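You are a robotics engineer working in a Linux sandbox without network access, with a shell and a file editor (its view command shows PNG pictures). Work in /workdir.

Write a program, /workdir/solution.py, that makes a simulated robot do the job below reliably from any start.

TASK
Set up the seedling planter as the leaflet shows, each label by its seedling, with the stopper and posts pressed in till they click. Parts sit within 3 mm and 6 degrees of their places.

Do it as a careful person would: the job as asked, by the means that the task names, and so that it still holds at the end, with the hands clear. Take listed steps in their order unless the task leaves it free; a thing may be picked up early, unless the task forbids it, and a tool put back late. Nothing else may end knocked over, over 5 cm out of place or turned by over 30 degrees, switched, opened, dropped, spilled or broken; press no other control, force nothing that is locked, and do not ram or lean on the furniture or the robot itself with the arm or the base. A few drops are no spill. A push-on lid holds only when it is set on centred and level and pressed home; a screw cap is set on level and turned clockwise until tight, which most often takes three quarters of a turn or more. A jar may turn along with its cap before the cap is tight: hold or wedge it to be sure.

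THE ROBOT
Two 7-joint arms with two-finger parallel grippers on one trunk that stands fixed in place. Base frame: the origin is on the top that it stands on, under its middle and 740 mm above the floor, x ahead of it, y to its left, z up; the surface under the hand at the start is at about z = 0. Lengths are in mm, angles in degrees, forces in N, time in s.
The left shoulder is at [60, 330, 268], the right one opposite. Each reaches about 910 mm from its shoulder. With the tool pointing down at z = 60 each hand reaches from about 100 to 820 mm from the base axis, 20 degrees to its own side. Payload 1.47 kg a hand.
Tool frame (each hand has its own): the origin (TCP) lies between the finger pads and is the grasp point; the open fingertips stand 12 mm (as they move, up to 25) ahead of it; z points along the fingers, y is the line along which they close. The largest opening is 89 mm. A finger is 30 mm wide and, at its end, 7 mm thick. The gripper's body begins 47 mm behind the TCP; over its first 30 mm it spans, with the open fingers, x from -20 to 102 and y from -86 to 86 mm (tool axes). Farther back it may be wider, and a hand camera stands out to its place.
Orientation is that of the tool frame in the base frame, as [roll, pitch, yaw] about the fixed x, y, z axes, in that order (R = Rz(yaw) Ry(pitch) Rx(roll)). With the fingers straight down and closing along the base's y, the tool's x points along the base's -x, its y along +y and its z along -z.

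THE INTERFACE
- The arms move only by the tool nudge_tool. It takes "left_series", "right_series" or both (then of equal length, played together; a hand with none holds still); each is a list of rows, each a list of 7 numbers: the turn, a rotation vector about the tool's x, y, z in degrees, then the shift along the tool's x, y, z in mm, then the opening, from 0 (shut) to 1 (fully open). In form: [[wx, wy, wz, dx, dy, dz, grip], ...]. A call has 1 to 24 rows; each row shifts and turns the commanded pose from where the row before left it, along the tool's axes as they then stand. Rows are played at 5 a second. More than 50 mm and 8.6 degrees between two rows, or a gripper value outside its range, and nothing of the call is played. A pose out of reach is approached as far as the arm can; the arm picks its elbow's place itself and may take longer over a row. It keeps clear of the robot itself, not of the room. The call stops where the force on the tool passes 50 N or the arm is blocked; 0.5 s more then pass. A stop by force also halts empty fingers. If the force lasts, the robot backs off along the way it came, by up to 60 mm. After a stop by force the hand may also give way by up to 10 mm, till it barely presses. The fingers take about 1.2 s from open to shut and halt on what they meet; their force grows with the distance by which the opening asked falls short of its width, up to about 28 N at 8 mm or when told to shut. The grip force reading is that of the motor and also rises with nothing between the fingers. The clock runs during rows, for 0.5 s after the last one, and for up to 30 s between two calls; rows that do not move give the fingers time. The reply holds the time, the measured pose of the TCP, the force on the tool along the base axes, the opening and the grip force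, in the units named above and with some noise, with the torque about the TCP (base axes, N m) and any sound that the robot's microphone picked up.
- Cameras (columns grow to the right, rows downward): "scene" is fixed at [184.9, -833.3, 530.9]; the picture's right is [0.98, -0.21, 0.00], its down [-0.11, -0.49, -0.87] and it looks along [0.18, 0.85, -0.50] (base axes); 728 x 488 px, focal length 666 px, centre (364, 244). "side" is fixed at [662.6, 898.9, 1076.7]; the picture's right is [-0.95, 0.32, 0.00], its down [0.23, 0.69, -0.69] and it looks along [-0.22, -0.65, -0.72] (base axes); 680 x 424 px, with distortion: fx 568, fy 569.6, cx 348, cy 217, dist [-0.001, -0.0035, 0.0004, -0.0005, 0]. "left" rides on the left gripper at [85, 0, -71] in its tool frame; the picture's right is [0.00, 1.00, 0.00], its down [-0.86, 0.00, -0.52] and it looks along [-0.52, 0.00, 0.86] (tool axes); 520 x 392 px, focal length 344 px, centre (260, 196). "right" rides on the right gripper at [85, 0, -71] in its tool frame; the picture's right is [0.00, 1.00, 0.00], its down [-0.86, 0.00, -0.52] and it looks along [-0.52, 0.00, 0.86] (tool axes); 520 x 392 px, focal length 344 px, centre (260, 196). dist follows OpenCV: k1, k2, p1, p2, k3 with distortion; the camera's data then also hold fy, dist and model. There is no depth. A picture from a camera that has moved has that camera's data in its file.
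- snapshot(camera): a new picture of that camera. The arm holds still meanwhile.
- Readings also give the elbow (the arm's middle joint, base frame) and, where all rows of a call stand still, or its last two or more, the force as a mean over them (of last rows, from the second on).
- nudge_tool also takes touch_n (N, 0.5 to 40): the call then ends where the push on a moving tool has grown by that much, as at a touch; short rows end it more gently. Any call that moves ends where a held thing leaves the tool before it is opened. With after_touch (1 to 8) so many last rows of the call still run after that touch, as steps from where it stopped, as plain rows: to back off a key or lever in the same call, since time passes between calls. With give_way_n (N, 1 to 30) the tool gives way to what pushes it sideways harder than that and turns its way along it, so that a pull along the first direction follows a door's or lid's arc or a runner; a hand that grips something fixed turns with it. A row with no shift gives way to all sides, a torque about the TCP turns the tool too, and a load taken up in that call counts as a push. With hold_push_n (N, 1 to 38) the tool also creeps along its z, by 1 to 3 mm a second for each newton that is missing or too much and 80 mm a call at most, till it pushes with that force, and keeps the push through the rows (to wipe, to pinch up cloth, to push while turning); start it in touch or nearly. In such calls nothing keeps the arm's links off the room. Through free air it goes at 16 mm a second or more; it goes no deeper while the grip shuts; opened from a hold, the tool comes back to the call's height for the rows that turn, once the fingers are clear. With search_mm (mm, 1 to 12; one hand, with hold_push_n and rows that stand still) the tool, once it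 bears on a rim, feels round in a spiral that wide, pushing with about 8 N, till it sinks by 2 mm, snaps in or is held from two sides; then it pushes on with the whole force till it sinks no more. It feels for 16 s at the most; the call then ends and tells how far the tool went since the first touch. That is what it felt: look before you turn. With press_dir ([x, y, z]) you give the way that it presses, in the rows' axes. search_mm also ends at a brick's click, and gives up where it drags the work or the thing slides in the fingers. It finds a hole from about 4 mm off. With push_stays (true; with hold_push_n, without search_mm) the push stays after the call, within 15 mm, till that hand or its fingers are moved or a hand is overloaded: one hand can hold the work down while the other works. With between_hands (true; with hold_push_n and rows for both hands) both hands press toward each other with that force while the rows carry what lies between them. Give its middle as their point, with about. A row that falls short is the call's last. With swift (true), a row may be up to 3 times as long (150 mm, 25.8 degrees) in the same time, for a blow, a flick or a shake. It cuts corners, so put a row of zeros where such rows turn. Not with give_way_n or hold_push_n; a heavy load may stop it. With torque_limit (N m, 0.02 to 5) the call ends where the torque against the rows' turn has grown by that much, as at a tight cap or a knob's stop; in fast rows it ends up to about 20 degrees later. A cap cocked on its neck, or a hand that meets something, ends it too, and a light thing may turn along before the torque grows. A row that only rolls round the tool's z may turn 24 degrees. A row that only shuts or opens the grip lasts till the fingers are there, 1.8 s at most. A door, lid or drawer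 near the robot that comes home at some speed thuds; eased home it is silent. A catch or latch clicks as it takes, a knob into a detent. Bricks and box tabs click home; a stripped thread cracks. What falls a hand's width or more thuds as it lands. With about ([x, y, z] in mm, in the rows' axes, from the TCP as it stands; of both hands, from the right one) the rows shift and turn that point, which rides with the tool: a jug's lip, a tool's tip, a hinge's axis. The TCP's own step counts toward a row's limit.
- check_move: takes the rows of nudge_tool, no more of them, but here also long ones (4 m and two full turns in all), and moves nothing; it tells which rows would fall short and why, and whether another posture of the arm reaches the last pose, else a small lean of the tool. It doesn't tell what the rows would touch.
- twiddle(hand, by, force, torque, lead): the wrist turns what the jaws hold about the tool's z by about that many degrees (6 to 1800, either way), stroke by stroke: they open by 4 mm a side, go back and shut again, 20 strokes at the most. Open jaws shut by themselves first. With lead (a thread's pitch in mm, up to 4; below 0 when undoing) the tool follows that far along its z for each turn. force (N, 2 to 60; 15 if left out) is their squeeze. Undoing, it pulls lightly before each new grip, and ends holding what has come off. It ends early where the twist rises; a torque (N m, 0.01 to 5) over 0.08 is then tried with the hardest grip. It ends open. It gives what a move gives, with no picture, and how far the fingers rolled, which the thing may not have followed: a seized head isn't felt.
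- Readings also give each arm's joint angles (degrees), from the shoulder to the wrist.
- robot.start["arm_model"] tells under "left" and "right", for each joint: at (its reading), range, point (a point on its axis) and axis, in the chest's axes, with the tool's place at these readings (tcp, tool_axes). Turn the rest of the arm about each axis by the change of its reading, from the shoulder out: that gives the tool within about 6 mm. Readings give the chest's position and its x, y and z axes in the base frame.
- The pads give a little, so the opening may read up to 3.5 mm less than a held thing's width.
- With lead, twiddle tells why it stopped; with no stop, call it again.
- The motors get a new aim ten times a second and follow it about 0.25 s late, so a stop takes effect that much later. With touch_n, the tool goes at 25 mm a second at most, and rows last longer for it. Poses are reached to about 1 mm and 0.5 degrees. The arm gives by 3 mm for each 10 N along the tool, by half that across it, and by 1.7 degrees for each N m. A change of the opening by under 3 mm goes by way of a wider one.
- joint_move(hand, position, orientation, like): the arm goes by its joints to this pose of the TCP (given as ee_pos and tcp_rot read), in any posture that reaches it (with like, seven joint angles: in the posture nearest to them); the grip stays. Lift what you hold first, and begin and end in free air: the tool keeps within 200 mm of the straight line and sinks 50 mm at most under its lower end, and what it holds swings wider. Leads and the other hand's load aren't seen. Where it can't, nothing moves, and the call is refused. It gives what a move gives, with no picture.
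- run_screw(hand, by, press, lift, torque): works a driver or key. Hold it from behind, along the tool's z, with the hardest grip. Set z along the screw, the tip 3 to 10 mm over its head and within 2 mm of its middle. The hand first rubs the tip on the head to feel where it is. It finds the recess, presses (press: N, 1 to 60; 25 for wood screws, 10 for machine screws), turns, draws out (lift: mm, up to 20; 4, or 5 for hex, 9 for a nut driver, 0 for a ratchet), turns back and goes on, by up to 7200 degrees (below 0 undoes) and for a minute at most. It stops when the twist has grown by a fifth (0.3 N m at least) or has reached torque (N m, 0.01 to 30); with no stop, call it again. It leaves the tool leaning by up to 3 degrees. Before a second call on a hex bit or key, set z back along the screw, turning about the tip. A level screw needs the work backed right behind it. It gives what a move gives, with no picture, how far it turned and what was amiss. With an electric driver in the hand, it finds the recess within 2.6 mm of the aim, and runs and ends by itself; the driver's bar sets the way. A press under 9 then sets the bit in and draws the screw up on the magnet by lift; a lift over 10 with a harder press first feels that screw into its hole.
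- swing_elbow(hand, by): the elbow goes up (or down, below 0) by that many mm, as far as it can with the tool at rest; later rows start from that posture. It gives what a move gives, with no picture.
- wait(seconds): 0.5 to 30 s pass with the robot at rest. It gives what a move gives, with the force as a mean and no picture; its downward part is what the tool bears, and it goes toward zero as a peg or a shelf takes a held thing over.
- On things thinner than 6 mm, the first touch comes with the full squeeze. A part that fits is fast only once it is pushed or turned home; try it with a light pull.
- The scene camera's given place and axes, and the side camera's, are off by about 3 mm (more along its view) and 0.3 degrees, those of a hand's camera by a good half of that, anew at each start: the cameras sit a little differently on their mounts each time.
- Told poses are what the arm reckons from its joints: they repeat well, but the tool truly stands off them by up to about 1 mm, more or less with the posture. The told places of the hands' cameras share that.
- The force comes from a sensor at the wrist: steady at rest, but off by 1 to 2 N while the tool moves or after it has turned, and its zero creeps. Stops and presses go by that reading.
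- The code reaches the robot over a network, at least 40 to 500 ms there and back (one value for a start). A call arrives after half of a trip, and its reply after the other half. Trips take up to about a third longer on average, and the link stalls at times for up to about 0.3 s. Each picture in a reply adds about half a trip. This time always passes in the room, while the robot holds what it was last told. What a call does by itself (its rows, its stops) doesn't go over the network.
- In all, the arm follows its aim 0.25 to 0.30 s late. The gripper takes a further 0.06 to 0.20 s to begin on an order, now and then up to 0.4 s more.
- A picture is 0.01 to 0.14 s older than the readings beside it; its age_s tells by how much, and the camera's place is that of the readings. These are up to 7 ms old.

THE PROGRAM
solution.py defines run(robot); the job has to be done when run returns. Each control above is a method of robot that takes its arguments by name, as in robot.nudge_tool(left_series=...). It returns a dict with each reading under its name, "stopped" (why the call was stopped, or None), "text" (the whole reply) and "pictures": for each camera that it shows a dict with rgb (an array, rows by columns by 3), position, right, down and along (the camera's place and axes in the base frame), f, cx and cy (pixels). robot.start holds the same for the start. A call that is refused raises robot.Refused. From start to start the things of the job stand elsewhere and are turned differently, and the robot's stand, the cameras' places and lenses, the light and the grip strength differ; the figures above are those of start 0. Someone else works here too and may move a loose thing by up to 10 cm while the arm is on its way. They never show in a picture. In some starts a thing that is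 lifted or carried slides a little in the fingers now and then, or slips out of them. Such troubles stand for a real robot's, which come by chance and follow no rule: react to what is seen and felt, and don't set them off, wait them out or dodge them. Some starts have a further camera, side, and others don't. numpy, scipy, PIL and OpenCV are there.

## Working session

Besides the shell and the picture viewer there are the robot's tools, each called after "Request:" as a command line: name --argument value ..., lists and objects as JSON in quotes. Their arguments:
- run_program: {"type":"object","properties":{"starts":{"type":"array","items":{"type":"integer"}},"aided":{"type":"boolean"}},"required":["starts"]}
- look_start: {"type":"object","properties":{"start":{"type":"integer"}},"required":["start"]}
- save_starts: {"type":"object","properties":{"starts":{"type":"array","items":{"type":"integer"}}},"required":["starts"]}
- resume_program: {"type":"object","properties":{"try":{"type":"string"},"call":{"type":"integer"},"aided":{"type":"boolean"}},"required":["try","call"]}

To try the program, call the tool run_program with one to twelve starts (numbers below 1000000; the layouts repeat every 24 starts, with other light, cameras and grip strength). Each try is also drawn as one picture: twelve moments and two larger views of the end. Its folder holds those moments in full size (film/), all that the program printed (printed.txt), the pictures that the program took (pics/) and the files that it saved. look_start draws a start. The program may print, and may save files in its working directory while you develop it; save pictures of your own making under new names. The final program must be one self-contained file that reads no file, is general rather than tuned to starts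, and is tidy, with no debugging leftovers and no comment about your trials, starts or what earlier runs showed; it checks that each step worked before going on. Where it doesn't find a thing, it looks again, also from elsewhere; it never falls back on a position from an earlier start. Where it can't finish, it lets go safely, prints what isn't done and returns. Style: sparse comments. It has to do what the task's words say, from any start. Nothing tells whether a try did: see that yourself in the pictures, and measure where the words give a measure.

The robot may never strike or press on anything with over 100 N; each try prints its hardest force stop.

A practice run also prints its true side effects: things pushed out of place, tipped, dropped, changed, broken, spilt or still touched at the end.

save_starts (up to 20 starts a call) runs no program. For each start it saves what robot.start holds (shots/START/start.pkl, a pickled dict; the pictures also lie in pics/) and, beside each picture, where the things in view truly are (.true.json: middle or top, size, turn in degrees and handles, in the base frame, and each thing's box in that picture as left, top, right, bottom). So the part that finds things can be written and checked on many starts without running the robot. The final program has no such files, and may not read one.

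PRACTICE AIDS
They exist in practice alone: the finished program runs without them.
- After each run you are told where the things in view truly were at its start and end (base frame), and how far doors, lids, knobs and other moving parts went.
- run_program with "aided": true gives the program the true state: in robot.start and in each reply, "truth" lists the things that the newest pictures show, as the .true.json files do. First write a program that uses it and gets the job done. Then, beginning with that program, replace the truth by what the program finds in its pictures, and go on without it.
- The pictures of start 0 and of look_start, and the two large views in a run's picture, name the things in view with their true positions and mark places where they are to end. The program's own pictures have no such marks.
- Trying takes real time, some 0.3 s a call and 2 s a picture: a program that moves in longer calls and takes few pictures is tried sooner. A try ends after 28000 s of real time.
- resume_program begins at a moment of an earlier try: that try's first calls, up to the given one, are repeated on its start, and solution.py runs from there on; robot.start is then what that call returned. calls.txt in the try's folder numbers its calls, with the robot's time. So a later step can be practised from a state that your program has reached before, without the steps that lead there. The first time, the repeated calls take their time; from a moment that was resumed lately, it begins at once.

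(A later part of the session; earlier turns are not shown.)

```bash
cd /workdir && cat src/30_parts.py src/55_fallen.py
```

```text
# ---------------------------------------------------------------- the kit

ALONG_PIECE = np.linspace(0.07, 0.93, 7)


def line(start, end, girth=0.0):
    """An edge as short pieces of points (x, y, z, girth); with a girth, the outline of a rod about it."""
    start, end = np.array([*start, girth]), np.array([*end, girth])
    count = int(np.ceil(np.sqrt(length(end - start) / 3)))
    return start + (end - start) * (np.arange(count)[:, None] + ALONG_PIECE)[..., None] / count


def rod(radius, low, high):
    return np.vstack([line((0, 0, low), (0, 0, high), side * radius) for side in (1, -1)])


def ring(radius, z, x=0.0, y=0.0):
    count = 8 if radius < 7 else 12 if radius < 15 else 16
    angle = (np.arange(count)[:, None] + ALONG_PIECE) * 2 * np.pi / count
    return np.stack([x + radius * np.cos(angle), y + radius * np.sin(angle), z + 0 * angle, 0 * angle], -1)


def oblong(half_x, half_y, z, x=0.0, y=0.0, corner=0.0):
    a, b = half_x - corner, half_y - corner
    return np.vstack([line((x - a, y + side * half_y, z), (x + a, y + side * half_y, z)) for side in (1, -1)]
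                     + [line((x + side * half_x, y - b, z), (x + side * half_x, y + b, z)) for side in (1, -1)])


Grip = collections.namedtuple("Grip", "tool width cost")


def grips_from_above(z, width, xs=(0,), y=0, yaws=(0,)):
    """Tool poses in a part's frame with the fingertips at z; a leaning finger gets as deep with its lower corner."""
    grips = []
    for pitch, x, yaw in itertools.product((0, -15, 15, -30, 30), xs, yaws):
        corner = -15 * np.sign(pitch)
        lean = pointing_down([corner * (1 - abs(pitch) / 50), 0, 0], 0, pitch)
        tool = upright(x, y, z, yaw) @ lean @ shift(-corner, 0, -fingertip(width))
        grips.append(Grip(tool, width, abs(pitch) / 2 + abs(x) / 3))
    return grips


def rolled(angle, grips):
    return [grip._replace(tool=turn(x=angle) @ grip.tool) for grip in grips]


def grips_from_below(z, width, xs=(0,), y=0, yaws=(0,)):
    return rolled(180, grips_from_above(-z, width, xs, -y, yaws))


def grips_across(zs, width, reach, pitches=(-90, 90), yaws=(0,)):
    """Tool poses whose fingertips cross the part's axis at the heights zs and reach that far beyond it."""
    return [Grip(pointing_down([0, 0, z], yaw, pitch) @ shift(z=reach - fingertip(width)), width, 6 * (pitch > 0))
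            for z, pitch, yaw in itertools.product(zs, pitches, yaws)]


def grips_by_the_ends(height, reach):
    return [Grip(shift(z=height / 2) @ turn(x=side) @ shift(x, 0, reach - fingertip(height)), height, 5 + abs(x))
            for side in (90, -90) for x in (0, -10, 10)]


class Kind:
    """A part's shape, with its origin under its middle.

    body: the solids that show its colour; turns: how it may be turned in its seat; depth: how far it goes into it;
    rests: the tilts at which it lies still. It is set with grips, passed to the other hand with handles, and got
    out of a tight spot with holds.
    """

    def __init__(self, solids, edges, body=None, turns=(0,), depth=0.0, rests=(0,), grips=(), handles=(), holds=()):
        self.solids, self.edges, self.body = solids, edges and np.vstack(edges), body or solids
        self.turns, self.depth, self.rests = turns, depth, rests
        self.grips, self.handles, self.holds = grips, handles, [*grips, *handles, *holds]
        self.round = len(turns) > 2
        self.points = np.vstack([solid.points(20) for solid in solids])
        self.height = self.points[:, 2].max()
        self.middle = UP * self.height / 2
        self.radius = length(self.points - self.middle).max()

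    def resting(self, attitude):
        """The pose, turned like attitude, that stands on the origin."""
        pose = shift(*-apply(attitude, self.middle)) @ attitude
        return shift(z=-apply(pose, self.points)[:, 2].min()) @ pose

    def visible_edges(self, pose, view, solids):
        eye = apply(inverse(pose), place_of(view.pose))
        toward, girth = eye * [1, 1, 0] / length(eye[:2]), self.edges[..., 3:]
        near = np.minimum(abs(girth) / length(eye[:2]), 1)
        outward = abs(girth) * near * toward + girth * np.sqrt(1 - near ** 2) * np.cross(UP, toward)
        pieces = self.edges[..., :3] + outward
        probes = pieces[:, ::3]
        seen = view.sees(apply(pose, probes), solids) & (near[:, ::3, 0] < 0.7)
        for solid in self.solids:
            seen &= ~solid.hides(probes + 2 * unit(eye - probes), eye, -0.2)
        return apply(pose, pieces[seen.all(1)])


ANY_WAY, EITHER_WAY, ALL_ROUND = range(0, 360, 15), (0, 180), range(-180, 180, 30)
BEDS = {"basil": -97, "radish": -22, "squash": 53}
ENDS, OFF_CENTRE = (157, -157), (-45, 45)

TROUGH = Kind(
    [*(block(142, 2, 0, 65, y=y) for y in (-53, 53)), *(block(15, 58, 0, 76, x) for x in ENDS)],
    [*(oblong(15, 58, 76, x, corner=5) for x in ENDS), *(ring(5.05, 75.4, x) for x in ENDS),
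     *(line((-140, y, z), (140, y, z)) for y, z in ((-55, 0.8), (55, 0.8), (-56, 65), (56, 65)))],
    body=[block(142, 55, 0, 65), *(block(15, 58, 0, 76, x) for x in ENDS)])
DECK = Kind(
    [block(141, 50, 0, 10), block(125, 7, 10, 22, y=-38)],
    [oblong(141, 50, 9.9, corner=5), oblong(140.5, 49.5, 0.5, corner=5), oblong(125, 7, 22, y=-38, corner=3),
     *(ring(8.7, z, 114, 12) for z in (0, 9.5)), *(ring(22.25, z, x, 12) for x in BEDS.values() for z in (0, 9.5)),
     *(oblong(5.15, 2.1, 21.7, x, -38) for x in BEDS.values())],
    body=[block(141, 50, 0, 10)], depth=18, rests=(0, 188),
    grips=grips_from_above(11.5, 14, (0, -25, 25), -38, EITHER_WAY),
    handles=grips_from_below(8.5, 45.5, [BEDS["radish"]], -27.25, EITHER_WAY)
    + rolled(90, grips_from_above(25, 22, OFF_CENTRE, 11, EITHER_WAY))
    + rolled(-90, grips_from_above(25, 10, [15], -5, EITHER_WAY)),
    holds=grips_from_above(13, 14, (-80, -50, 50, 80), -38, EITHER_WAY))
STOPPER = Kind(
    [cylinder(8, 0, 9), cylinder(12.8, 9, 21), cylinder(11, 21, 23)],
    [ring(8, 1), ring(12.8, 9), ring(12.8, 21), ring(11, 23), rod(12.8, 9, 21), rod(8, 1, 9)],
    turns=ANY_WAY, depth=9, rests=(0, 180, 90), grips=grips_from_above(11, 26),
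    handles=grips_from_below(6.5, 16) + grips_across([-8], 16, 9), holds=grips_by_the_ends(23, 6))
CUP = Kind(
    [cylinder(18.5, 0, 3), cylinder(21.7, 3, 40), cylinder(26.35, 40, 52)],
    [ring(26.3, 52), ring(26.35, 40.2), ring(18.4, 52), ring(21.7, 3), rod(26.35, 40, 52), rod(21.7, 3, 40)],
    turns=ANY_WAY, depth=40, rests=(0, 180, 83), grips=grips_from_above(42, 52),
    handles=grips_from_below(25, 43) + grips_across([18], 43, 14),
    holds=grips_across([46], 52, 7, ALL_ROUND) + grips_by_the_ends(52, 5))
SEEDLING = Kind(
    [cylinder(15.8, 0, 65), cylinder(15.8, 76, 87)],
    [ring(15.7, 65), ring(14.3, 65.5), ring(15.3, 1), rod(15.75, 1, 65)],
    body=[cylinder(15.8, 0, 65)], turns=ANY_WAY, depth=48, rests=(0, 90), grips=grips_from_above(50.5, 32),
    handles=grips_across([24], 32, 12) + grips_from_below(20, 32),
    holds=grips_across((10, 32, 55), 32, 7, ALL_ROUND) + grips_across([32], 32, 3))
LABEL = Kind(
    [block(5, 2, 0, 11), block(20, 2, 11, 37)],
    [oblong(19.9, 2, 36.7), oblong(19.8, 2, 11), oblong(4.9, 1.9, 0),
     *(line((x, y, 11), (x, y, 37)) for x in (-19.8, 19.8) for y in (-2, 2)),
     *(line((x, y, 0), (x, y, 11)) for x in (-4.9, 4.9) for y in (-1.9, 1.9))],
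    depth=11, rests=(90, -90), grips=grips_from_above(17, 4, yaws=EITHER_WAY),
    handles=grips_across([21], 40, 0, yaws=(90, -90)) + grips_from_below(11, 4, yaws=EITHER_WAY),
    holds=grips_across([24], 4, -6, ALL_ROUND, EITHER_WAY) + grips_across((12, 24, 36), 40, 0, ALL_ROUND, (90, -90))
    + [Grip(turn(z=yaw) @ grip.tool, 37, 5) for grip in grips_by_the_ends(37, 0) for yaw in EITHER_WAY])
POST = Kind(
    [cylinder(4.9, 0, 12), cylinder(7.9, 12, 162), cylinder(4.9, 162, 174)],
    [rod(7.9, 12, 162), ring(7.9, 12), ring(7.9, 162), ring(3.7, 174), rod(4.9, 162, 173), ring(4.9, 1),
     rod(4.9, 1, 12)],
    turns=ANY_WAY, depth=12, rests=(90,), grips=grips_from_above(130, 16),
    handles=grips_across((95, 70), 16, 6.5) + grips_from_below(44, 16),
    holds=grips_across((25, 55, 87, 119, 149), 16, 4, ALL_ROUND))
BAR = Kind(
    [block(135, 18, 0, 2.5), block(172, 22, 2.5, 18.5)],
    [*(oblong(172, 22, z, corner=10) for z in (2.9, 18.1)), *(ring(5.05, z, x) for x in ENDS for z in (2.5, 18.5)),
     *(oblong(125, 1.5, 18.9, y=y) for y in (-12, -4, 4, 12))],
    turns=EITHER_WAY, depth=12, rests=(0, 180, 90), grips=grips_from_above(4, 44, (0, -25, 25), yaws=EITHER_WAY),
    handles=grips_from_below(16, 44, OFF_CENTRE, 0, EITHER_WAY)
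    + rolled(90, grips_from_above(11, 16, OFF_CENTRE, 10.5, EITHER_WAY)),
    holds=grips_from_above(6, 44, (-75, -50, 50, 75), yaws=EITHER_WAY))
LABEL_HOLDER = Kind([block(110, 20, 0, 18)], [oblong(110, 20, z, corner=5) for z in (0, 18)], turns=EITHER_WAY)
POST_HOLDER = Kind([block(90, 30, 0, 20)], [*(oblong(90, 30, z, corner=5) for z in (0, 20)), ring(9.3, 19.6, -65)])
LEAFLET = Kind(
    [Solid([-210, 0, -4], [210, 325, 0], pose=shift(0, -96, 3) @ turn(x=54)), block(205, 88, 0, 20, y=8),
     block(205, 60, 0, 96, y=36)],
    [*(line((-210, y, z), (210, y, z)) for y, z in ((-96, 3), (95, 266))),
     *(line((x, -96, 3), (x, 95, 266)) for x in (-210, 210))])
CLICKING, WIDE = (STOPPER, POST), (DECK, BAR)


class Thing:
    """One part; its pose is kept against its host: the thing or the hand that carries it."""

    def __init__(self, name, kind, colour, base=None, seat=None):
        self.name, self.kind, self.colour = name, kind, colour
        self.base, self.seat = base, seat
        self.host = self.local = self.taken_from = None
        self.fallen = False

    @property
    def pose(self):
        return self.local if self.host is None else self.host.pose @ self.local

    @pose.setter
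    def pose(self, pose):
        self.local = pose if self.host is None else inverse(self.host.pose) @ pose

    @property
    def goal(self):
        return self.base.pose @ self.seat

    def rest_on(self, host):
        pose, self.host = self.pose, host
        self.pose = pose

    def carries(self, other):
        return other.host is self or (isinstance(other.host, Thing) and self.carries(other.host))

    def solids(self):
        return [solid.at(self.pose) for solid in self.kind.solids]

    def is_seated(self):
        kind, off = self.kind, inverse(self.goal) @ self.pose
        aside, high = apply(off, kind.middle)[:2], (apply(off, kind.points) - kind.points)[:, 2]
        turned = abs(wrap(yaw_of(off) - np.array(kind.turns))).min()
        return length(aside) < 3 and abs(high).max() < 3 and tilt_of(off) < 5 and turned < 8


def solids_of(things):
    return [solid for thing in things for solid in thing.solids()]
# ---------------------------------------------------------------- finding a part that lies anyhow

PATCHES = 250


def skin(solids, margin):
    """Patches of the surface that lies margin outside the solids: their middles, and their normals times area."""
    def gap(points):
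        return np.min([solid.distance(points) for solid in solids], 0) - margin

    corners = np.vstack([solid.corners() for solid in solids])
    low, high, count = corners.min(0) - margin - 1, corners.max(0) + margin + 1, 200000
    points = np.random.default_rng(0).uniform(low, high, (count, 3))
    points, area = points[abs(gap(points)) < 0.5], np.prod(high - low) / count
    normals = unit(np.stack([gap(points + step) - gap(points) for step in 0.01 * np.eye(3)], 1))
    spacing = np.sqrt(area * len(points) / PATCHES)
    _, patch = np.unique(np.rint(np.c_[points / spacing, 0.8 * normals]), axis=0, return_inverse=True)
    sums = np.zeros((patch.max() + 1, 7))
    np.add.at(sums, patch.ravel(), np.c_[points, normals, np.ones(len(points))])
    return (sums[:, :3] / sums[:, 6:]).astype(np.float32), (sums[:, 3:6] * area).astype(np.float32)


class Silhouettes:
    """Rates poses of a thing by how well its colour fills their outline in the views, and ends there."""

    def __init__(self, thing, views, others):
        self.kind, self.views, self.maps = thing.kind, views, []
        corners = np.vstack([solid.corners() for solid in self.kind.body])
        self.size, self.middle = np.ptp(corners, axis=0), (corners.min(0) + corners.max(0)) / 2
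        self.skins = [skin(self.kind.body, margin) for margin in (0, 3 + np.median(self.size) / 6)]
        self.area = length(self.skins[0][1]).sum()
        for view in views:
            free, scale = uncovered(view, look_alikes(thing, others)), view.focal / view.pose[2, 3]
            colour = cv2.morphologyEx(colour_map(view, thing.colour), cv2.MORPH_CLOSE, None, iterations=round(3 * scale))
            if thing.colour == "white":
                colour *= np.interp(texture(cv2.GaussianBlur(view.rgb.mean(2), (0, 0), 0.8))[1], (0.4, 0.75), (1, 0.2))
            both = cv2.GaussianBlur(np.dstack([colour * free, free]), (0, 0), 0.45 * scale * np.sqrt(self.area / PATCHES))
            ahead = apply(view.pose, view.rays(plane(*(np.arange(0.5, n, 2) for n in view.size), 0)[..., :2]))
            depth = np.min([solid.met_at(ahead, place_of(view.pose)) for solid in STAND + solids_of(others)], 0)
            depth = cv2.resize(depth.clip(0, 2000), free.shape[::-1], interpolation=cv2.INTER_NEAREST)
            self.maps.append(np.dstack([both, depth]).astype(np.float32))

    def evidence(self, poses, points):
        """For each view: the colour at the posed points, how far it counts, and whether the points are unhidden."""
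        for view, image in zip(self.views, self.maps):
            moves = (inverse(view.pose) @ poses).astype(np.float32)
            x, y, z = (moves[:, :3, :3] @ points.T + moves[:, :3, 3:]).transpose(1, 0, 2)
            u, v = (float(view.focal) * a / np.maximum(z, 1) + float(c) for a, c in zip((x, y), view.centre))
            colour, free, depth = cv2.split(cv2.remap(image, u, v, cv2.INTER_LINEAR))
            yield view, colour, free, z < depth + 3

    def fill(self, poses):
        sums = np.zeros((2, 3, len(poses)))
        for total, (points, areas) in zip(sums, self.skins):
            for view, colour, free, unhidden in self.evidence(poses, points):
                sight = unit((inverse(poses) @ view.pose)[:, :3, 3] - self.middle).astype(np.float32)
                facing = (sight @ areas.T).clip(0)
                total += [(facing * part).sum(1) for part in (colour * unhidden, free * unhidden, colour)]
        (explained, shown, _), (_, _, around) = sums
        sunk = -(poses[:, 2, :3] @ self.kind.points.T).min(1) - poses[:, 2, 3]
        return (1.7 * explained - 0.7 * around) / (shown + 0.03 * len(self.views) * self.area) - 0.05 * (sunk - 1).clip(0)

    def spots(self, area):
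        """The points over an area (two corners) at which the views agree most on a patch of the colour."""
        axes = [np.arange(low, high, 7.0) for low, high in (*zip(*area), (3, 130 + self.kind.radius * 0.7))]
        floor = plane(axes[0], axes[1], 0)
        levels = np.array([shift(z=z) for z in axes[2]])
        votes = sum((2 * colour - free) * unhidden
                    for _, colour, free, unhidden in self.evidence(levels, floor.reshape(-1, 3).astype(np.float32)))
        votes = votes.reshape(len(levels), *floor.shape[:2]).clip(0)
        votes = gaussian_filter(votes, 0.7) - gaussian_filter(votes, np.median(self.size) / 7 + 1)
        level, row, column = np.unravel_index(np.argsort(-votes.ravel())[:int(8 * self.kind.radius)], votes.shape)
        return floor[row, column] + axes[2][level, None] * UP

    def likely_poses(self, area):
        """Breeds poses from random ones; returns the best that differ from each other."""
        dice, count, centred = np.random.default_rng(0), 3000, shift(*-self.middle)
        tilts = np.where(dice.random(count) < 0.5, dice.choice([0, *self.kind.rests], count), dice.uniform(0, 180, count))
        angles = np.c_[dice.uniform(0, 360, count), tilts, dice.uniform(0, 360, count) * (dice.random(count) < 0.6)]
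        turns = Rotation.from_euler("ZXZ", angles, degrees=True).as_rotvec(degrees=True)
        poses = nudged(np.c_[dice.choice(self.spots(area), count), turns])
        spread = np.r_[self.size / 6 + 2, [600 / np.delete(self.size, axis).max() + 3 for axis in range(3)]]
        for kept, scatter in zip((80, 60, 50, 40, 30, 30, 20, 20, 20, 20), np.geomspace(1, 0.15, 10)):
            poses = poses[np.argsort(-self.fill(poses @ centred))[:kept]]
            changes = scatter * spread * dice.normal(size=(kept, 20, 6)) * (dice.random((kept, 20, 6)) < 0.5)
            changes[:, 0] = 0
            brood = poses[:, None] @ nudged(changes.reshape(-1, 6)).reshape(kept, 20, 4, 4)
            poses = brood[np.arange(kept), self.fill(brood.reshape(-1, 4, 4) @ centred).reshape(kept, 20).argmax(1)]
        chosen = []
        for pose in poses[np.argsort(-self.fill(poses @ centred))]:
            if all(length(place_of(pose - other)) > 8 or abs(pose[:3, 2] @ other[:3, 2]) < 0.95 for other in chosen):
                chosen.append(pose)
        flips = [np.eye(4), turn(x=180)] + [turn(y=180), turn(z=180)] * (self.kind is DECK)
        poses = [pose @ flip for pose in chosen[:5] for flip in flips]
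        if np.ptp(self.size) < 5:
            poses += [upright(*place_of(chosen[0]), yaw) @ turn(x=tilt)
                      for tilt in self.kind.rests for yaw in range(0, 360, 20 if tilt % 180 else 360)]
        return [pose @ centred for pose in poses]


def search_fallen(thing, views, area, others, hunches, guesses=()):
    """The best of the poses that the colours suggest and of those given as hunches, with a score for it."""
    kind, solids, fits = thing.kind, solids_of(others), []
    silhouettes = Silhouettes(thing, views, others)
    spread = np.r_[silhouettes.size / 50 + 1.5, [250 / np.delete(silhouettes.size, axis).max() for axis in range(3)]]
    for pose in [*hunches, *guesses, *silhouettes.likely_poses(area)]:
        for scale in (0.3, 0.2) if len(fits) < len(hunches) else (1, 0.4):
            fit = fit_edges(kind, pose, views, scale * spread, solids, pose @ shift(*kind.middle))
            pose = fit.pose
        fits.append(fit)
    poses, found, shown = map(np.array, zip(*fits))
    points = np.array([apply(pose, kind.points) for pose in poses])
    afloat = (clearance(points, 0, [TABLE, *STAND, *solids]) - 10).clip(0)
    fills = silhouettes.fill(poses) - 0.01 * afloat
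    ranks = fills + (found - 0.35 * shown) / (found.max() + 10) + 0.1 * (np.arange(len(fits)) < len(hunches))
    firm = solids_of(other for other in others if kind not in (CUP, SEEDLING) or other.kind not in (DECK, CUP))
    ranks += 0.1 * clearance(points[:, :, None], 0, firm, 0.0).mean(1)
    if kind is SEEDLING:
        leaves = grid((-6, 0, 6), (-6, 0, 6), (80, 83))
        ranks += [0.5 * (colour_share("basil", apply(pose, leaves), views, solids) or 0) for pose in poses]
    best = ranks.argmax()
    pose = poses[best]
    if kind.round and 5 < tilt_of(pose) < 175:
        pose = pose @ turn(z=np.degrees(np.arctan2(pose[2, 1], pose[2, 0])))
    return fills[best] + found[best] / (shown[best] + 5), pose
```

```bash
cd /workdir && cat src/60_planning.py src/70_scene.py
```

```text
# ---------------------------------------------------------------- choosing hands, grips and places

CARRYING_HEIGHT, STAND_OFF = 110, 80
MEETING_PLACES = np.array([(420, 0, 230), (450, 0, 330), (400, -120, 330), (400, 120, 330), (480, 0, 430)])
Stance = collections.namedtuple("Stance", "cost hand grip tool lift joints room")


def looking_at(point, distance, yaw, pitch):
    pose = pointing_down([0, 0, 0], yaw, pitch)
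    return shift(*(point - apply(pose @ CAMERA_MOUNT, [0, 0, distance]))) @ pose


def cheapest(choices):
    return min(filter(None, choices), key=lambda choice: choice[0], default=None)


def stance_at(hand, kind, pose, grip, solids, leans=(0,)):
    """The way to hold a part at a pose, and to come down on it, that leaves the most room; None if there is none."""
    arm = hand.arm
    pivots = [(lean, shift(0, -np.sign(lean) * grip.width / 2, -fingertip(grip.width))) for lean in leans]
    tools = np.array([pose @ turn(z=angle) @ grip.tool @ inverse(pivot) @ turn(x=lean) @ pivot
                      for angle in kind.turns for lean, pivot in pivots])
    balls = hand_balls(grip.width + 8)
    lowest = (tools[:, 2, :3] @ balls[:, :3].T - balls[:, 3]).min(1) + tools[:, 2, 3]
    tools, lowest = (part[(tools[:, 2, 2] < -0.68) & (lowest > 0.2)] for part in (tools, lowest))
    if not len(tools):
        return None
    ways = UP - tools[:, 2:3, 1] * tools[:, :3, 1]
    height = max(kind.depth + 50, CARRYING_HEIGHT + kind.radius / 6 - apply(pose, kind.points)[:, 2].min())
    lifts = nudged(np.c_[height * ways / ways[:, 2:], 0 * ways])
    path = np.array([tools + (lifts @ tools - tools) * share for share in (0, 0.1, 0.25, 0.5, 0.75, 1)])
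    centres, radii = balls[:, :3] @ np.swapaxes(path[..., :3, :3], -1, -2) + path[..., None, :3, 3], balls[:, 3]
    tall = [solid for solid in solids if solid.corners()[:, 2].max() > lowest.min()]
    fingers = clearance(centres[:, :, radii == 0], 0, tall).min(0)
    sight = np.linspace((lifts @ tools @ CAMERA_MOUNT)[:, :3, 3], tools[:, :3, 3] - 15 * UP, 12, axis=1)
    awkward = (20 / (abs(fingers) + 0.5) + 2 * (clearance(sight, 0, tall) < 5)
               + 60 * abs(tools[:, 2, 1]) + 20 * (1 + tools[:, 2, 2]))
    if not (fingers > 1).any():
        return None
    which, swivels = grid(np.flatnonzero(fingers > 1), (0, -35, 35, -70, 70)).astype(int).T
    tools, lifts = tools[which], lifts[which]
    above, reached = arm.postures(lifts @ tools, swivels)
    down, arrived = arm.reach(tools, above)
    centres, radii = hand.outline(np.linspace(down, above, 4), grip.width + 10)
    bulk = clearance(centres[:, :, radii > 0], radii[radii > 0], [TABLE, *solids]).min(0)
    itself = hand.self_clearance(centres[::3], radii, hand.other.outline(hand.other.parked, FULL_GAP)).min(0)
    stretch = length((lifts @ tools)[:, :3, 3] - 250 * tools[:, :3, 2] - arm.shoulder)
    cost = (awkward[which] + 60 / (abs(bulk) + 2) + 120 / (abs(itself) + 2) + 30 / (abs(arm.slack(down)) + 1)
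            + abs(swivels) / 40 + (above[:, 6] / 150) ** 2 + (stretch - 560).clip(0) / 40 + reluctance(hand, above))
    cost[~(reached & arrived & (bulk > 3) & (itself > 5) & (arm.slack(down) > 3))] = np.inf
    best = cost.argmin()
    if np.isinf(cost[best]):
        return None
    room = min(fingers[which[best]], bulk[best])
    return Stance(cost[best] + grip.cost / 2, hand, grip, tools[best], lifts[best], above[best], room)


def reluctance(hand, postures):
    """A cost for postures like those that the robot has refused."""
    places = hand.arm.pose(postures)[..., :3, 3]
    return sum(100 * (abs(postures - joints).max(-1) < 25) + 30 * (length(places - place_of(hand.arm.pose(joints))) < 70)
               for joints in hand.refused)


def plan_carry(hands, kind, pose, goal, solids):
    """The stances for taking and for setting a part, of different hands where one cannot do both; or None."""
    plan, leans = None, (0, -10, 10) if kind in WIDE else (0,)
    for grip, hand in itertools.product(kind.grips, hands):
        if not plan or plan[0] > 6 + grip.cost:
            take = stance_at(hand, kind, pose, grip, solids, leans)
            leave = take and stance_at(hand, kind, goal, grip, solids)
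            plan = cheapest([plan, leave and (take.cost + leave.cost, take, leave)])
    for hand in hands if not plan or plan[0] > 40 else ():
        take = cheapest(stance_at(hand, kind, pose, grip, solids, leans) for grip in kind.handles)
        leave = take and cheapest(stance_at(hand.other, kind, goal, grip, solids) for grip in kind.grips)
        plan = cheapest([plan, leave and (take.cost + leave.cost + 20, take, leave)])
    return plan and plan[1:]


def plan_rescue(hands, kind, pose, solids):
    """A stance that only gets a part out of a tight spot; or None."""
    return cheapest(stance_at(hand, kind, pose, grip, solids, (0,) if kind.round else (0, -12, 12))
                    for grip, hand in itertools.product(kind.holds, hands))


def plan_drag(hands, thing, solids, footprints):
    """A stance with the shut fingertips on top of a part, or None, and the way that leads the part into the open."""
    points = apply(thing.pose, thing.kind.points)
    sky = apply(thing.pose, thing.kind.middle) + 300 * UP
    top = sky - UP * min(solid.met_at(sky - UP, sky) for solid in thing.solids())
    tools = [upright(*top, yaw) @ grip.tool for yaw in range(0, 360, 30) for grip in grips_from_above(0, 0)]
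    stance = cheapest(stance_at(hand, thing.kind, thing.pose, Grip(inverse(thing.pose) @ tool, 0, 0), solids)
                      for tool, hand in itertools.product(tools, hands))
    ways = np.array([apply(turn(z=yaw), [35, 0, 0]) for yaw in range(0, 360, 15)])
    return stance, ways[sum(clearance(points + share * ways[:, None], 0, footprints) for share in (0.3, 1)).argmax()]


def clear_places(hand, solids, footprints):
    """Poses on the table for what a hand holds, each with its stance and how far it has to drop; the best first."""
    thing, kind = hand.held, hand.held.kind
    grip = Grip(inverse(thing.local), hand.width, 0)
    spots = grid(range(200, 561, 40), range(-480, 481, 40), [0], range(0, 360, 45))
    for drop, attitude in itertools.product((1, 8, 20), [*(turn(x=tilt) for tilt in kind.rests), thing.taken_from]):
        poses = [upright(*spot) for spot in spots] @ kind.resting(attitude)
        room = clearance(np.array([apply(pose, kind.points) for pose in poses]), 0, footprints)
        cost = length(spots[:, :2] - [400, 60 * hand.side]) / 8 - room
        for _ in range(10):
            i = cost.argmin()
            cost += 25 * (length(spots[:, :2] - spots[i, :2]) < 100) + 100 * (length(spots - spots[i]) < 60)
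            stance = room[i] > 5 and stance_at(hand, kind, shift(z=drop) @ poses[i], grip, solids)
            if stance:
                yield poses[i], stance, drop


def plan_meeting(giver, thing, grips, solids):
    """Where the giver should offer what it holds, the taker's tool against that, and both arms' postures."""
    taker, kind, choices = giver.other, thing.kind, []
    takings = np.array([turn(z=angle) @ grip.tool for grip in grips for angle in kind.turns if angle % 90 == 0])
    for place, rise, spin in itertools.product(MEETING_PLACES, (90, 65, 40), range(0, 360, 45)):
        offered = shift(*place * [1, giver.side, 1]) @ turn(x=rise * giver.side) @ turn(z=spin)
        giving = offered @ inverse(thing.local)
        own = giver.posture_for(giving, solids)
        if own is None or giving[2, 2] > 0.27:
            continue
        theirs, their_radii = giver.outline(own, giver.opening + 10)
        waiting, reached = taker.arm.postures(offered @ takings @ shift(z=-STAND_OFF), np.zeros(len(takings)))
        closed, arrived = taker.arm.reach(offered @ takings, waiting)
        centres, radii = taker.outline(closed, grips[0].width + 16)
        girths = radii[:, None] + their_radii
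        apart = (length(centres[:, :, None] - theirs) - girths)[:, girths > 0].min(1)
        room = np.minimum(clearance(*taker.outline(waiting, FULL_GAP), solids + STAND), apart)
        reached &= arrived & (taker.arm.slack(closed) > 4) & ((offered @ takings)[:, 2, 2] < 0.27)
        for i in np.flatnonzero(reached & (room > 10)):
            cost = 300 / room[i] + place[2] / 50 + strain(giver, own) + strain(taker, waiting[i])
            choices.append((cost, giving, own, takings[i], waiting[i]))
    if not choices:
        raise NoWay("the hands cannot meet")
    return cheapest(choices)[1:]


def strain(hand, joints):
    bent = 60 / hand.arm.slack(joints) + max(joints[3] - 125, 0) / 2 + abs(joints[4:]).sum() / 100
    return bent + 10 * max(hand.arm.pose(joints)[2, 2], 0) + reluctance(hand, joints)


def vantages(hand, points, distance, pitch, solids):
    """Poses and postures that show the points best, each from another side."""
    screens = finger_solids(hand.opening) + [solid.at(hand.held.local) for solid in (hand.held.kind.solids if hand.held else ())]
    choices = []
    for yaw, aside in itertools.product(range(0, 360, 30), (0, -130, 130) if hand.held else (0,)):
        pose = looking_at(points.mean(0), distance, yaw, pitch) @ shift(y=aside)
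        joints = hand.posture_for(pose, solids)
        if joints is not None:
            local = apply(inverse(pose @ CAMERA_MOUNT), points)
            seen = (abs(local[:, :2]) < local[:, 2:] * [0.72, 0.54]).all(1)
            for solid in [*(screen.at(pose) for screen in screens), *STAND, *hand.arm.column]:
                seen &= ~solid.hides(points, place_of(pose @ CAMERA_MOUNT))
            choices.append((abs(joints - hand.joints).max() / 2000 - seen.mean(), yaw, pose, joints))
    while choices:
        _, yaw, pose, joints = cheapest(choices)
        yield pose, joints
        choices = [choice for choice in choices if abs(wrap(choice[1] - yaw)) > 80]
# ---------------------------------------------------------------- keeping track of the table

WHOLE_TABLE, FAR_SIDE = ((-150, -850), (850, 850)), ((350, -850), (950, 850))
SWEEP = [(300, 640, 80, 31), (430, 430, 0, 31), (330, 150, -10, 0), (330, 130, -90, 31),
         (370, 170, -150, 0), (400, 400, -100, -10), (380, 380, 120, -10)]
SEARCH_SPOTS = grid((180, 470), (-480, -170, 170, 480), [0])


class Scene:
    def __init__(self, hands):
        self.hands = hands
        trough = Thing("trough", TROUGH, "clay")
        deck = Thing("deck", DECK, "white", trough, shift(z=58))
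        stopper = Thing("stopper", STOPPER, "blue", deck, shift(114, 12, 1))
        cups = [Thing("net cup", CUP, "black", deck, shift(x, 12, -30)) for x in BEDS.values()]
        seedlings = [Thing(f"{plant} seedling", SEEDLING, plant, cup, shift(z=4)) for plant, cup in zip(BEDS, cups)]
        self.labels = [Thing(f"{plant} label", LABEL, plant, deck, shift(x, -38, 11)) for plant, x in BEDS.items()]
        self.posts = [Thing("post", POST, "metal", trough, shift(x, 0, 64)) for x in ENDS]
        bar = Thing("light bar", BAR, "white", trough, shift(z=223.5))
        self.parts = [deck, stopper, *cups, *seedlings, *self.labels, *self.posts, bar]
        self.standing = [Thing("leaflet", LEAFLET, "white"), trough, deck, bar, Thing("label holder", LABEL_HOLDER, "wood"),
                         Thing("post holder", POST_HOLDER, "wood"), stopper, *cups, *seedlings]
        self.fixtures = Thing("wall and arms", Kind([WALL, *hands[0].arm.column, *hands[1].arm.column], []), "white")
        self.fixtures.local = np.eye(4)

    def others(self, *but):
        return [thing for thing in self.standing + self.posts + self.labels
                if thing.local is not None and thing not in but and thing.host not in self.hands]

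    def solids(self, *but):
        return solids_of(self.others(*but))

    def footprints(self, *but):
        """What takes up room on the table."""
        trough = self.parts[0].base
        return self.solids(*but) + self.fixtures.solids() + STAND + [solid.at(trough.pose) for solid in TROUGH.body]

    def obstacles(self):
        """What a travelling arm keeps clear of; low things may have been moved anywhere."""
        all_known = all(thing.local is not None for thing in self.standing)
        return [TABLE.at(shift(z=CARRYING_HEIGHT - 20 if all_known else 190)), *self.solids()]

    def go(self, hand, pose, joints=None):
        hand.other.park(self.obstacles())
        hand.travel(pose, self.obstacles(), joints)

    def look(self, hand):
        view = hand.look()
        if hand.held:
            self.measure_load(hand, view)
            view.screens += hand.held.solids()
        return view

    def look_at(self, hand, points, distance, pitch, count):
        views = []
        hand.other.park(self.obstacles())
        for pose, joints in itertools.islice(vantages(hand, points, distance, pitch, self.obstacles()), count):
            with contextlib.suppress(NoWay):
                self.go(hand, pose, joints)
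                views.append(self.look(hand))
        return views

    def sweep(self, hand, lap):
        views = []
        for x, y, yaw, pitch in SWEEP:
            with contextlib.suppress(NoWay):
                self.go(hand, looking_at([x - 50 * lap, (y + 30 * lap) * hand.side, 0], 520, (yaw + 35 * lap) * hand.side, pitch))
                views.append(self.look(hand))
        return views

    def survey(self):
        for lap in range(3):
            views = []
            for hand in self.hands:
                own = self.sweep(hand, lap)
                if lap == 0:
                    hand.camera.calibrate(own, (330, 300 * hand.side))
                views += own
            missing = [thing.name for thing in self.standing
                       if not self.find_standing(thing, views, FAR_SIDE if thing.kind is LEAFLET else WHOLE_TABLE) and thing.local is None]
            if not missing:
                return
        raise Trouble("not found: " + ", ".join(missing))

    def find_standing(self, thing, views, area):
        """Looks in the views for a thing that stands on the table; returns whether it was found."""
        others = [other for other in self.others(thing) if not thing.carries(other)]
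        kind, solids = thing.kind, solids_of(others)
        score, pose = search_standing(thing, views, area, others)
        if score < 0.78:
            return False
        if kind is TROUGH:
            forward = plate_is_in_front(pose, views, solids)
            if forward is None and thing.local is None:
                return False
            if not (pose[:3, 0] @ thing.pose[:3, 0] > 0 if forward is None else forward):
                pose = pose @ turn(z=180)
        if kind is LABEL_HOLDER and pose[0, 1] < 0:
            pose = pose @ turn(z=180)
        if thing.local is None and not self.fill_holder(thing, pose, views, solids):
            return False
        thing.host, thing.local = None, pose
        return True

    def fill_holder(self, holder, pose, views, solids):
        """Finds what stands in a holder; returns whether it is all there."""
        slots = {}
        if holder.kind is LABEL_HOLDER:
            faces = {x: apply(pose, grid(x + np.arange(-14, 15, 7), [0], (25, 31, 38))) for x in (-80, 0, 80)}
            for label in self.labels:
                share, x = max((colour_share(label.colour, face, views, solids) or 0, x) for x, face in faces.items())
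                slots[label] = share, shift(x, 0, 7)
        if holder.kind is POST_HOLDER:
            for post, x in zip(self.posts, (65, 0)):
                slots[post] = fit_edges(POST, pose @ shift(x, 0, 8), views, (1, 1, 1, 0.5, 0.5, 0.1), solids).share, shift(x, 0, 8)
        if any(share < 0.25 for share, _ in slots.values()):
            return False
        for thing, (_, local) in slots.items():
            thing.host, thing.local = holder, local
        return True

    def seek(self, thing):
        """Finds a thing that was moved or fell, and whatever else has left its place near it."""
        last = place_of(thing.pose) * [1, 1, 0]
        for spot in [last, *sorted(SEARCH_SPOTS, key=lambda spot: length(spot - last))]:
            views = self.look_over(spot + grid((-120, 0, 120), (-120, 0, 120), [20]), 440)
            area = spot[:2] - 280, spot[:2] + 280
            self.review([other for other in self.others() if other.carries(thing)], views)
            if views and self.find_again(thing, views, area):
                return self.review(self.others(thing), views)
        raise Hopeless(f"the {thing.name} cannot be found")

    def look_over(self, points, distance):
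        """Views of the points from three sides."""
        views = []
        hands = sorted(self.hands, key=lambda hand: length(hand.arm.shoulder - points.mean(0)) + 300 * bool(hand.held))
        for farther, hand in itertools.product((0, 60, 120), hands):
            if len(views) < 2:
                if not hand.held:
                    hand.set_gap(FULL_GAP)
                views += self.look_at(hand, points, distance + farther, 0 if hand.held else 8, 3)
        return views

    def review(self, things, views):
        for thing in things:
            fit = fit_edges(thing.kind, thing.pose, views, standing_spread(thing.kind, 1), self.solids(thing))
            if fit.shown > 12 and fit.share < 0.4:
                self.find_again(thing, views, (thing.pose[:2, 3] - 220, thing.pose[:2, 3] + 220))

    def find_again(self, thing, views, area):
        """Looks for a thing in the views, then from close by; returns whether it was found."""
        if thing not in self.parts:
            return self.find_standing(thing, views, (area[0] - 100, area[1] + 100))
        kind, others = thing.kind, [self.fixtures, *(other for other in self.others(thing) if not thing.carries(other))]
        hunches = [part.goal for part in self.parts if part.kind is kind and (part is thing or part.host is not part.base)]
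        hunches += [pose for pose in (thing.taken_from, thing.pose) if pose is not None]
        askew = [thing.pose @ turn(*lean) for lean in grid((-6, 0, 6), (-6, 0, 6)) if kind is POST]
        wedged = [thing.goal @ shift(z=z) for z in range(10, kind.depth, 10)]
        score, pose = search_fallen(thing, views, area, others, hunches, askew + wedged)
        if score < 0.65:
            return False
        middle = apply(pose, kind.middle)[:2]
        views = self.look_over(apply(pose, kind.points), 240 + 0.7 * kind.radius) or views
        reach = kind.radius + 20
        score, pose = search_fallen(thing, views, (middle - reach, middle + reach), others, hunches, [pose])
        if score < 0.9:
            return False
        thing.host, thing.local, thing.fallen = None, pose, True
        if thing.is_seated():
            thing.rest_on(thing.base)
        return True

    def measure(self, thing, views):
        """Refines the pose of a thing, and of what carries it, from close by."""
        kind, solids = thing.kind, self.solids(thing)
        if thing.host and kind is not DECK:
            self.measure(thing.host, views)
            fit = fit_edges(kind, thing.pose, views, (0.5, 0.5, 0.3, 0.5, 0.5, 1), self.solids(thing))
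            if fit.share > 0.4:
                thing.pose = fit.pose
            return
        for sideways in (2, 8):
            spread = standing_spread(kind, sideways)
            if thing.fallen and not thing.host:
                spread = sideways / 2, sideways / 2, 0.5, 0.5, 0.5, spread[5]
            fit = fit_edges(kind, thing.pose, views, spread, solids)
            if fit.shown < 8 and sideways == 2:
                return
            if fit.share > (0.35 if kind is POST else 0.5) and fit.found >= 6:
                base = thing.host or thing
                base.pose = fit.pose @ inverse(thing.pose) @ base.pose
                return
        raise Lost(thing)

    def measure_load(self, hand, view):
        """Finds how a part sits in the fingers, in which it may have slid or swung; a label's swing does not show."""
        thing, kind, pads = hand.held, hand.held.kind, view.tool @ shift(z=15)
        askew = np.degrees(abs(hand.hold[1, 2]) * length(hand.hold[1, :2]))
        loose = 2, 0.6, 5, 0.5 + 0.6 * askew, 0.5 if kind is LABEL else 6, 0.4

        def fitted(spread, swing=0):
            return fit_edges(kind, pads @ turn(y=swing) @ shift(z=-15) @ hand.hold, [view], spread, self.solids(), pads)

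        steady, slid = fitted((0.6, 0.6, 0.6, 0.5, 0.5, 0.4)), fitted(loose)
        if max(steady.share, slid.share) < 0.5 and kind is not LABEL:
            slid = max((fitted(loose, swing) for swing in range(-36, 37, 6)), key=lambda fit: fit.found * fit.share)
        apart = length(apply(slid.pose, kind.points) - apply(steady.pose, kind.points)).max()
        margin = 0 if apart > 2.2 else 0.1
        has_slid = slid.found >= max(steady.found * (1 + margin), 6) and slid.share > max(steady.share + margin, 0.4)
        thing.local = inverse(view.tool) @ (slid if has_slid else steady).pose
        if has_slid:
            hand.hold = thing.local
```

```bash
cd /workdir && cat src/80_job.py
```

```text
# ---------------------------------------------------------------- the job

def pecks(kind, lap):
    """Sideways offsets, in the seat's axes, at which to try a wide part; wider with each lap."""
    radius = 1.1 * (1 + (lap - 1) % 3)
    around = [(-1.4 * radius, 0), (1.4 * radius, 0), (0, -radius), (0, radius)]
    return [(0, 0), *(around if lap and kind in WIDE else ())]


class Job:
    def __init__(self, robot):
        self.body = Body(robot)
        self.hands = self.body.hands
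        self.scene = Scene(self.hands)
        self.done = set()

    def left_to_do(self):
        return [part for part in self.scene.parts if part not in self.done or part.host is not part.base]

    def work(self):
        scene = self.scene
        for hand in self.hands:
            hand.glide(shift(z=max(380 - hand.aim[2, 3], 0)) @ hand.aim, 45)
        self.withdraw()
        scene.survey()
        for _ in range(2 * len(scene.parts)):
            if not self.left_to_do():
                scene.review(scene.others(), scene.look_over(apply(scene.parts[0].pose, TROUGH.points), 450))
            if not self.left_to_do():
                return
            part = self.left_to_do()[0]
            self.install(part)
            self.done.add(part)
            print(f"The {part.name} is in place.")

    def install(self, thing):
        clicks, laps, lost = self.body.clicks, itertools.count(), []
        for _ in range(14):
            try:
                for hand in self.hands:
                    self.rise(hand)
                while lost:
                    self.scene.seek(lost[-1])
                    lost.pop()
                if thing.host is thing.base and (thing.kind not in CLICKING or self.body.clicks > clicks):
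                    return
                if thing.host not in self.hands:
                    self.fetch(thing)
                self.put(thing, next(laps))
            except Trouble as trouble:
                print(f"Setting the {thing.name}: {trouble}.")
                if isinstance(trouble, Lost) and trouble.thing not in lost:
                    lost.append(trouble.thing)
        raise Hopeless(f"the {thing.name} could not be set")

    def rise(self, hand):
        """Lifts a hand straight up till it is free to travel."""
        for _ in range(8):
            if clearance(*hand.outline(hand.joints), self.scene.obstacles()) > 12:
                break
            hand.glide(shift(z=30) @ hand.aim, 8)

    def fetch(self, thing):
        solids = self.scene.solids(thing)
        plan = plan_carry(self.hands, thing.kind, thing.pose, thing.goal, solids)
        take, leave = plan or (plan_rescue(self.hands, thing.kind, thing.pose, solids), None)
        if not take:
            raise Lost(self.draw_out(thing), "was drawn out of a tight spot")
        if leave and thing.kind in WIDE:
            self.measure_trough(leave.hand, thing.base)
        self.take(thing, take)
        if not leave or (leave.hand is not take.hand and not self.hand_over(thing, leave.grip)):
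            raise Lost(self.set_aside(take.hand), "was laid down for a better grip")

    def measure_trough(self, hand, trough):
        """Looks at the trough from its sides, as a wide part hides it from above."""
        self.scene.measure(trough, self.scene.look_at(hand, apply(trough.pose, grid(ENDS, (-50, 0, 50), [76])), 380, 0, 2))

    def take(self, thing, stance):
        hand, scene, width = stance.hand, self.scene, stance.grip.width
        grip, way = inverse(thing.pose) @ stance.tool, unit(place_of(stance.lift))
        by_the_edges = thing.kind is LABEL and width > 10
        hand.set_gap(width + 2 * np.clip(stance.room / 2 + 2, 3, 5 if by_the_edges else 9))
        scene.go(hand, stance.lift @ stance.tool, stance.joints)
        for height in (35, 0):
            before = thing.pose
            scene.measure(thing, [scene.look(hand)])
            if thing.kind.round:
                thing.pose = thing.pose @ turn(z=yaw_of(inverse(thing.pose) @ before))
            tool = thing.pose @ grip
            if length(place_of(tool - stance.tool)) > 4 + stance.room / 2:
                raise Trouble("it has shifted")
            if height:
                hand.move(shift(*(height + 30) * way) @ tool, 20)
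                hand.move(shift(*height * way) @ tool, 5, touch_n=5)
        near = shift(*18 * way)
        aim = inverse(near) @ hand.settle(near @ tool, -way) if stance.room < 4 or thing.kind is BAR else tool
        hand.move(near @ aim, 5, touch_n=5)
        hand.glide(shift(*-3 * by_the_edges * way) @ aim, 2 if by_the_edges else 4, touch_n=3)
        if place_of(hand.pose - tool) @ way > 4:
            raise Lost(thing, "is out of the fingers' reach")
        thing.taken_from = thing.pose
        thing.pose = shift(*tool[:3, 1] * (place_of(hand.pose - tool) @ tool[:3, 1])) @ thing.pose
        hand.grasp(thing, width)
        hand.move(shift(*20 * way) @ hand.aim, 4)
        hand.move(stance.lift @ tool, 15)

    def hand_over(self, thing, grip):
        """Passes a part that lay the wrong way up to the other hand, which takes it by its top; returns whether it did."""
        giver, taker, scene = thing.host, thing.host.other, self.scene
        scene.look(giver)
        taker.set_gap(grip.width + 16)
        for _ in range(4):
            with contextlib.suppress(NoWay):
                giving, giver_joints, tool, taker_joints = plan_meeting(giver, thing, [grip], scene.obstacles())
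                scene.go(giver, giving, giver_joints)
                taker.travel(thing.pose @ tool @ shift(z=-STAND_OFF), scene.obstacles(), taker_joints)
                break
        else:
            return False
        fingers = [finger.at(giver.pose) for finger in finger_solids(giver.opening)]
        try:
            for distance, spread in ((40, 2), (0, 1)):
                if distance:
                    scene.look(giver)
                fit = fit_edges(thing.kind, thing.pose, [taker.look()], [spread] * 3 + [spread / 2] * 3, fingers)
                if fit.share > 0.4:
                    thing.pose = fit.pose
                taker.move(thing.pose @ tool @ shift(z=-distance), 5, touch_n=5)
            taker.grasp(thing, grip.width)
            giver.let_go()
            giver.glide(giver.aim @ shift(z=-40), 10)
        except Trouble:
            if thing.host not in self.hands:
                raise
        finally:
            taker.glide(taker.aim @ shift(z=-STAND_OFF - thing.kind.height / 2 - 20), 10)
        thing.host.other.park(scene.obstacles())
        return thing.host is taker

    def put(self, thing, lap):
        hand, scene, kind = thing.host, self.scene, thing.kind
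        if lap and kind in WIDE:
            self.measure_trough(hand, thing.base)
        stance = stance_at(hand, kind, thing.goal, Grip(inverse(thing.local), hand.width, 0), scene.solids())
        if not stance or lap % 4 == 3:
            raise Lost(self.set_aside(hand), "was laid down for a better grip")
        spin = turn(z=15 * round(yaw_of(inverse(thing.goal) @ stance.tool @ thing.local) / 15))
        scene.go(hand, stance.lift @ stance.tool, stance.joints)
        scene.measure(thing.base, [scene.look(hand)])
        change = thing.goal @ spin @ inverse(thing.local) - stance.tool
        if length(apply(change, [(0, 0, 0), (0, 0, -80)])).max() > max(stance.room, 12):
            raise Trouble("it or its place has shifted")
        clicks = self.body.clicks
        if not any(self.lower(hand, thing.goal @ spin, offset) for offset in pecks(kind, lap)):
            hand.move(shift(z=40) @ hand.aim, 10)
            raise Trouble("it does not go in")
        for force in (10, 16) if kind in CLICKING else ():
            if self.body.clicks == clicks:
                hand.press(force)
        hand.let_go()
        hand.move(stance.lift @ hand.aim, 12)
        if kind in CLICKING and self.body.clicks == clicks:
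            self.press_home(hand, thing)
        self.check(hand, thing)
        if kind is POST and thing.fallen and self.body.clicks == clicks:
            thing.host, thing.local = None, thing.goal @ shift(z=kind.height) @ turn(x=180)
            raise Trouble("it does not click this way up")

    def lower(self, hand, goal, offset):
        """Lowers the held part into its seat; returns whether it is in, or caught in it, and lifts it off if not."""
        thing, kind, clicks = hand.held, hand.held.kind, self.body.clicks
        tool, entry = shift(*goal[:3, :2] @ offset) @ goal @ inverse(thing.local), shift(z=kind.depth + 3)
        if hand.aim[2, 3] > (entry @ tool)[2, 3] + 20:
            hand.move(shift(z=20) @ entry @ tool, 15)
        hand.glide(shift(z=-6) @ inverse(entry) @ hand.settle(entry @ tool), 2.5, touch_n=4)
        if self.body.clicks > clicks or (kind not in CLICKING and -3.5 < hand.pose[2, 3] - tool[2, 3] < 2):
            return True
        self.scene.look(hand)
        if self.ease_in(hand, goal):
            return True
        lifted = shift(z=(entry @ goal)[2, 3] + 10 - thing.pose[2, 3]) @ hand.aim
        if hand.glide(lifted, 2, touch_n=5 if kind in WIDE else 2):
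            return True
        self.scene.look(hand)
        return False

    def ease_in(self, hand, goal):
        """Feels for the hole with a part that has stopped short of its seat; returns whether it is in."""
        thing, kind = hand.held, hand.held.kind
        deep_enough = max(5, kind.depth / 4, thing.pose[2, 3] - goal[2, 3] - 0.45 * kind.depth)
        for manner in ({"force": 3, "search_mm": 4}, {"force": 7}, None):
            *aside, high = place_of(thing.pose - goal)
            if length(aside) > 6 or not -3.5 < high < (5 if kind in WIDE else kind.depth + 6):
                return False
            if high < 3 or kind in WIDE or not manner:
                return high < deep_enough
            hand.press(**manner)
            hand.glide(shift(z=goal[2, 3] - thing.pose[2, 3] - 3) @ hand.aim, 2.5, touch_n=3)

    def press_home(self, hand, thing):
        """Presses on top of a part with the shut fingertips."""
        above = hand.aim
        top = pointing_down(apply(thing.goal, UP * thing.kind.height), yaw_of(above)) @ shift(z=-fingertip(0))
        hand.set_gap(0)
        hand.move(shift(z=10) @ top, 10)
        hand.glide(shift(z=-6) @ top, 2, touch_n=4)
        if abs(hand.pose[2, 3] - top[2, 3] - 1) < 5:
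            hand.press(30)
        hand.move(above, 10)

    def check(self, hand, thing):
        """Looks whether a part that was let go sits in its seat."""
        scene, views = self.scene, [self.scene.look(hand)]
        thing.pose = thing.goal
        with contextlib.suppress(Lost):
            scene.measure(thing.base, [] if thing.kind in WIDE else views)
        fit = fit_edges(thing.kind, thing.goal, views, (0.8, 0.8, 3, 1.5, 1.5, 1), scene.solids(thing), thing.goal)
        thing.pose = fit.pose
        if fit.share < 0.45 or not thing.is_seated():
            raise Lost(thing, "does not look seated")
        thing.host, thing.local = thing.base, thing.seat

    def set_aside(self, hand):
        """Lays what a hand holds on a clear part of the table, if it can where it is easy to take, and returns it."""
        thing, scene = hand.held, self.scene
        places = list(itertools.islice(clear_places(hand, scene.solids(), scene.footprints()), 10))
        if not places:
            raise Trouble(f"there is no room to put the {thing.name} down")
        handy = (place for place in places if plan_carry(self.hands, thing.kind, place[0], thing.goal, scene.solids()))
        _, stance, drop = next(handy, places[0])
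        scene.go(hand, stance.lift @ stance.tool, stance.joints)
        hand.glide(shift(z=-drop - 3) @ stance.tool, 4, touch_n=3)
        hand.let_go()
        hand.move(stance.lift @ hand.aim, 8)
        return thing

    def draw_out(self, thing):
        """Slides a part that the fingers cannot get round toward open table, with the shut fingertips on its top."""
        stance, way = plan_drag(self.hands, thing, self.scene.solids(thing), self.scene.footprints(thing))
        if not stance:
            raise Hopeless(f"no hand has room to take the {thing.name}")
        hand = stance.hand
        hand.set_gap(0)
        self.scene.go(hand, stance.lift @ stance.tool, stance.joints)
        hand.glide(shift(z=-6) @ stance.tool, 4, touch_n=3)
        if abs(hand.pose[2, 3] - stance.tool[2, 3]) < 5:
            hand.glide(shift(*way) @ hand.aim, 3, hold_push_n=5, press_dir=hand.downward)
        hand.move(stance.lift @ hand.aim, 10)
        return thing

    def withdraw(self):
        for hand in sorted(self.hands, key=lambda hand: -hand.side * hand.pose[1, 3]):
            with contextlib.suppress(Trouble):
                self.rise(hand)
                if hand.held:
                    self.set_aside(hand)
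            with contextlib.suppress(Trouble):
                hand.park(self.scene.obstacles())


def run(robot):
    job = Job(robot)
    try:
        job.work()
    except (Hopeless, Trouble) as trouble:
        print(f"Stopping: {trouble}.")
    job.withdraw()
    missing = ", ".join(part.name for part in job.left_to_do())
    print(f"Not done: {missing}." if missing else "The planter is set up.")
```

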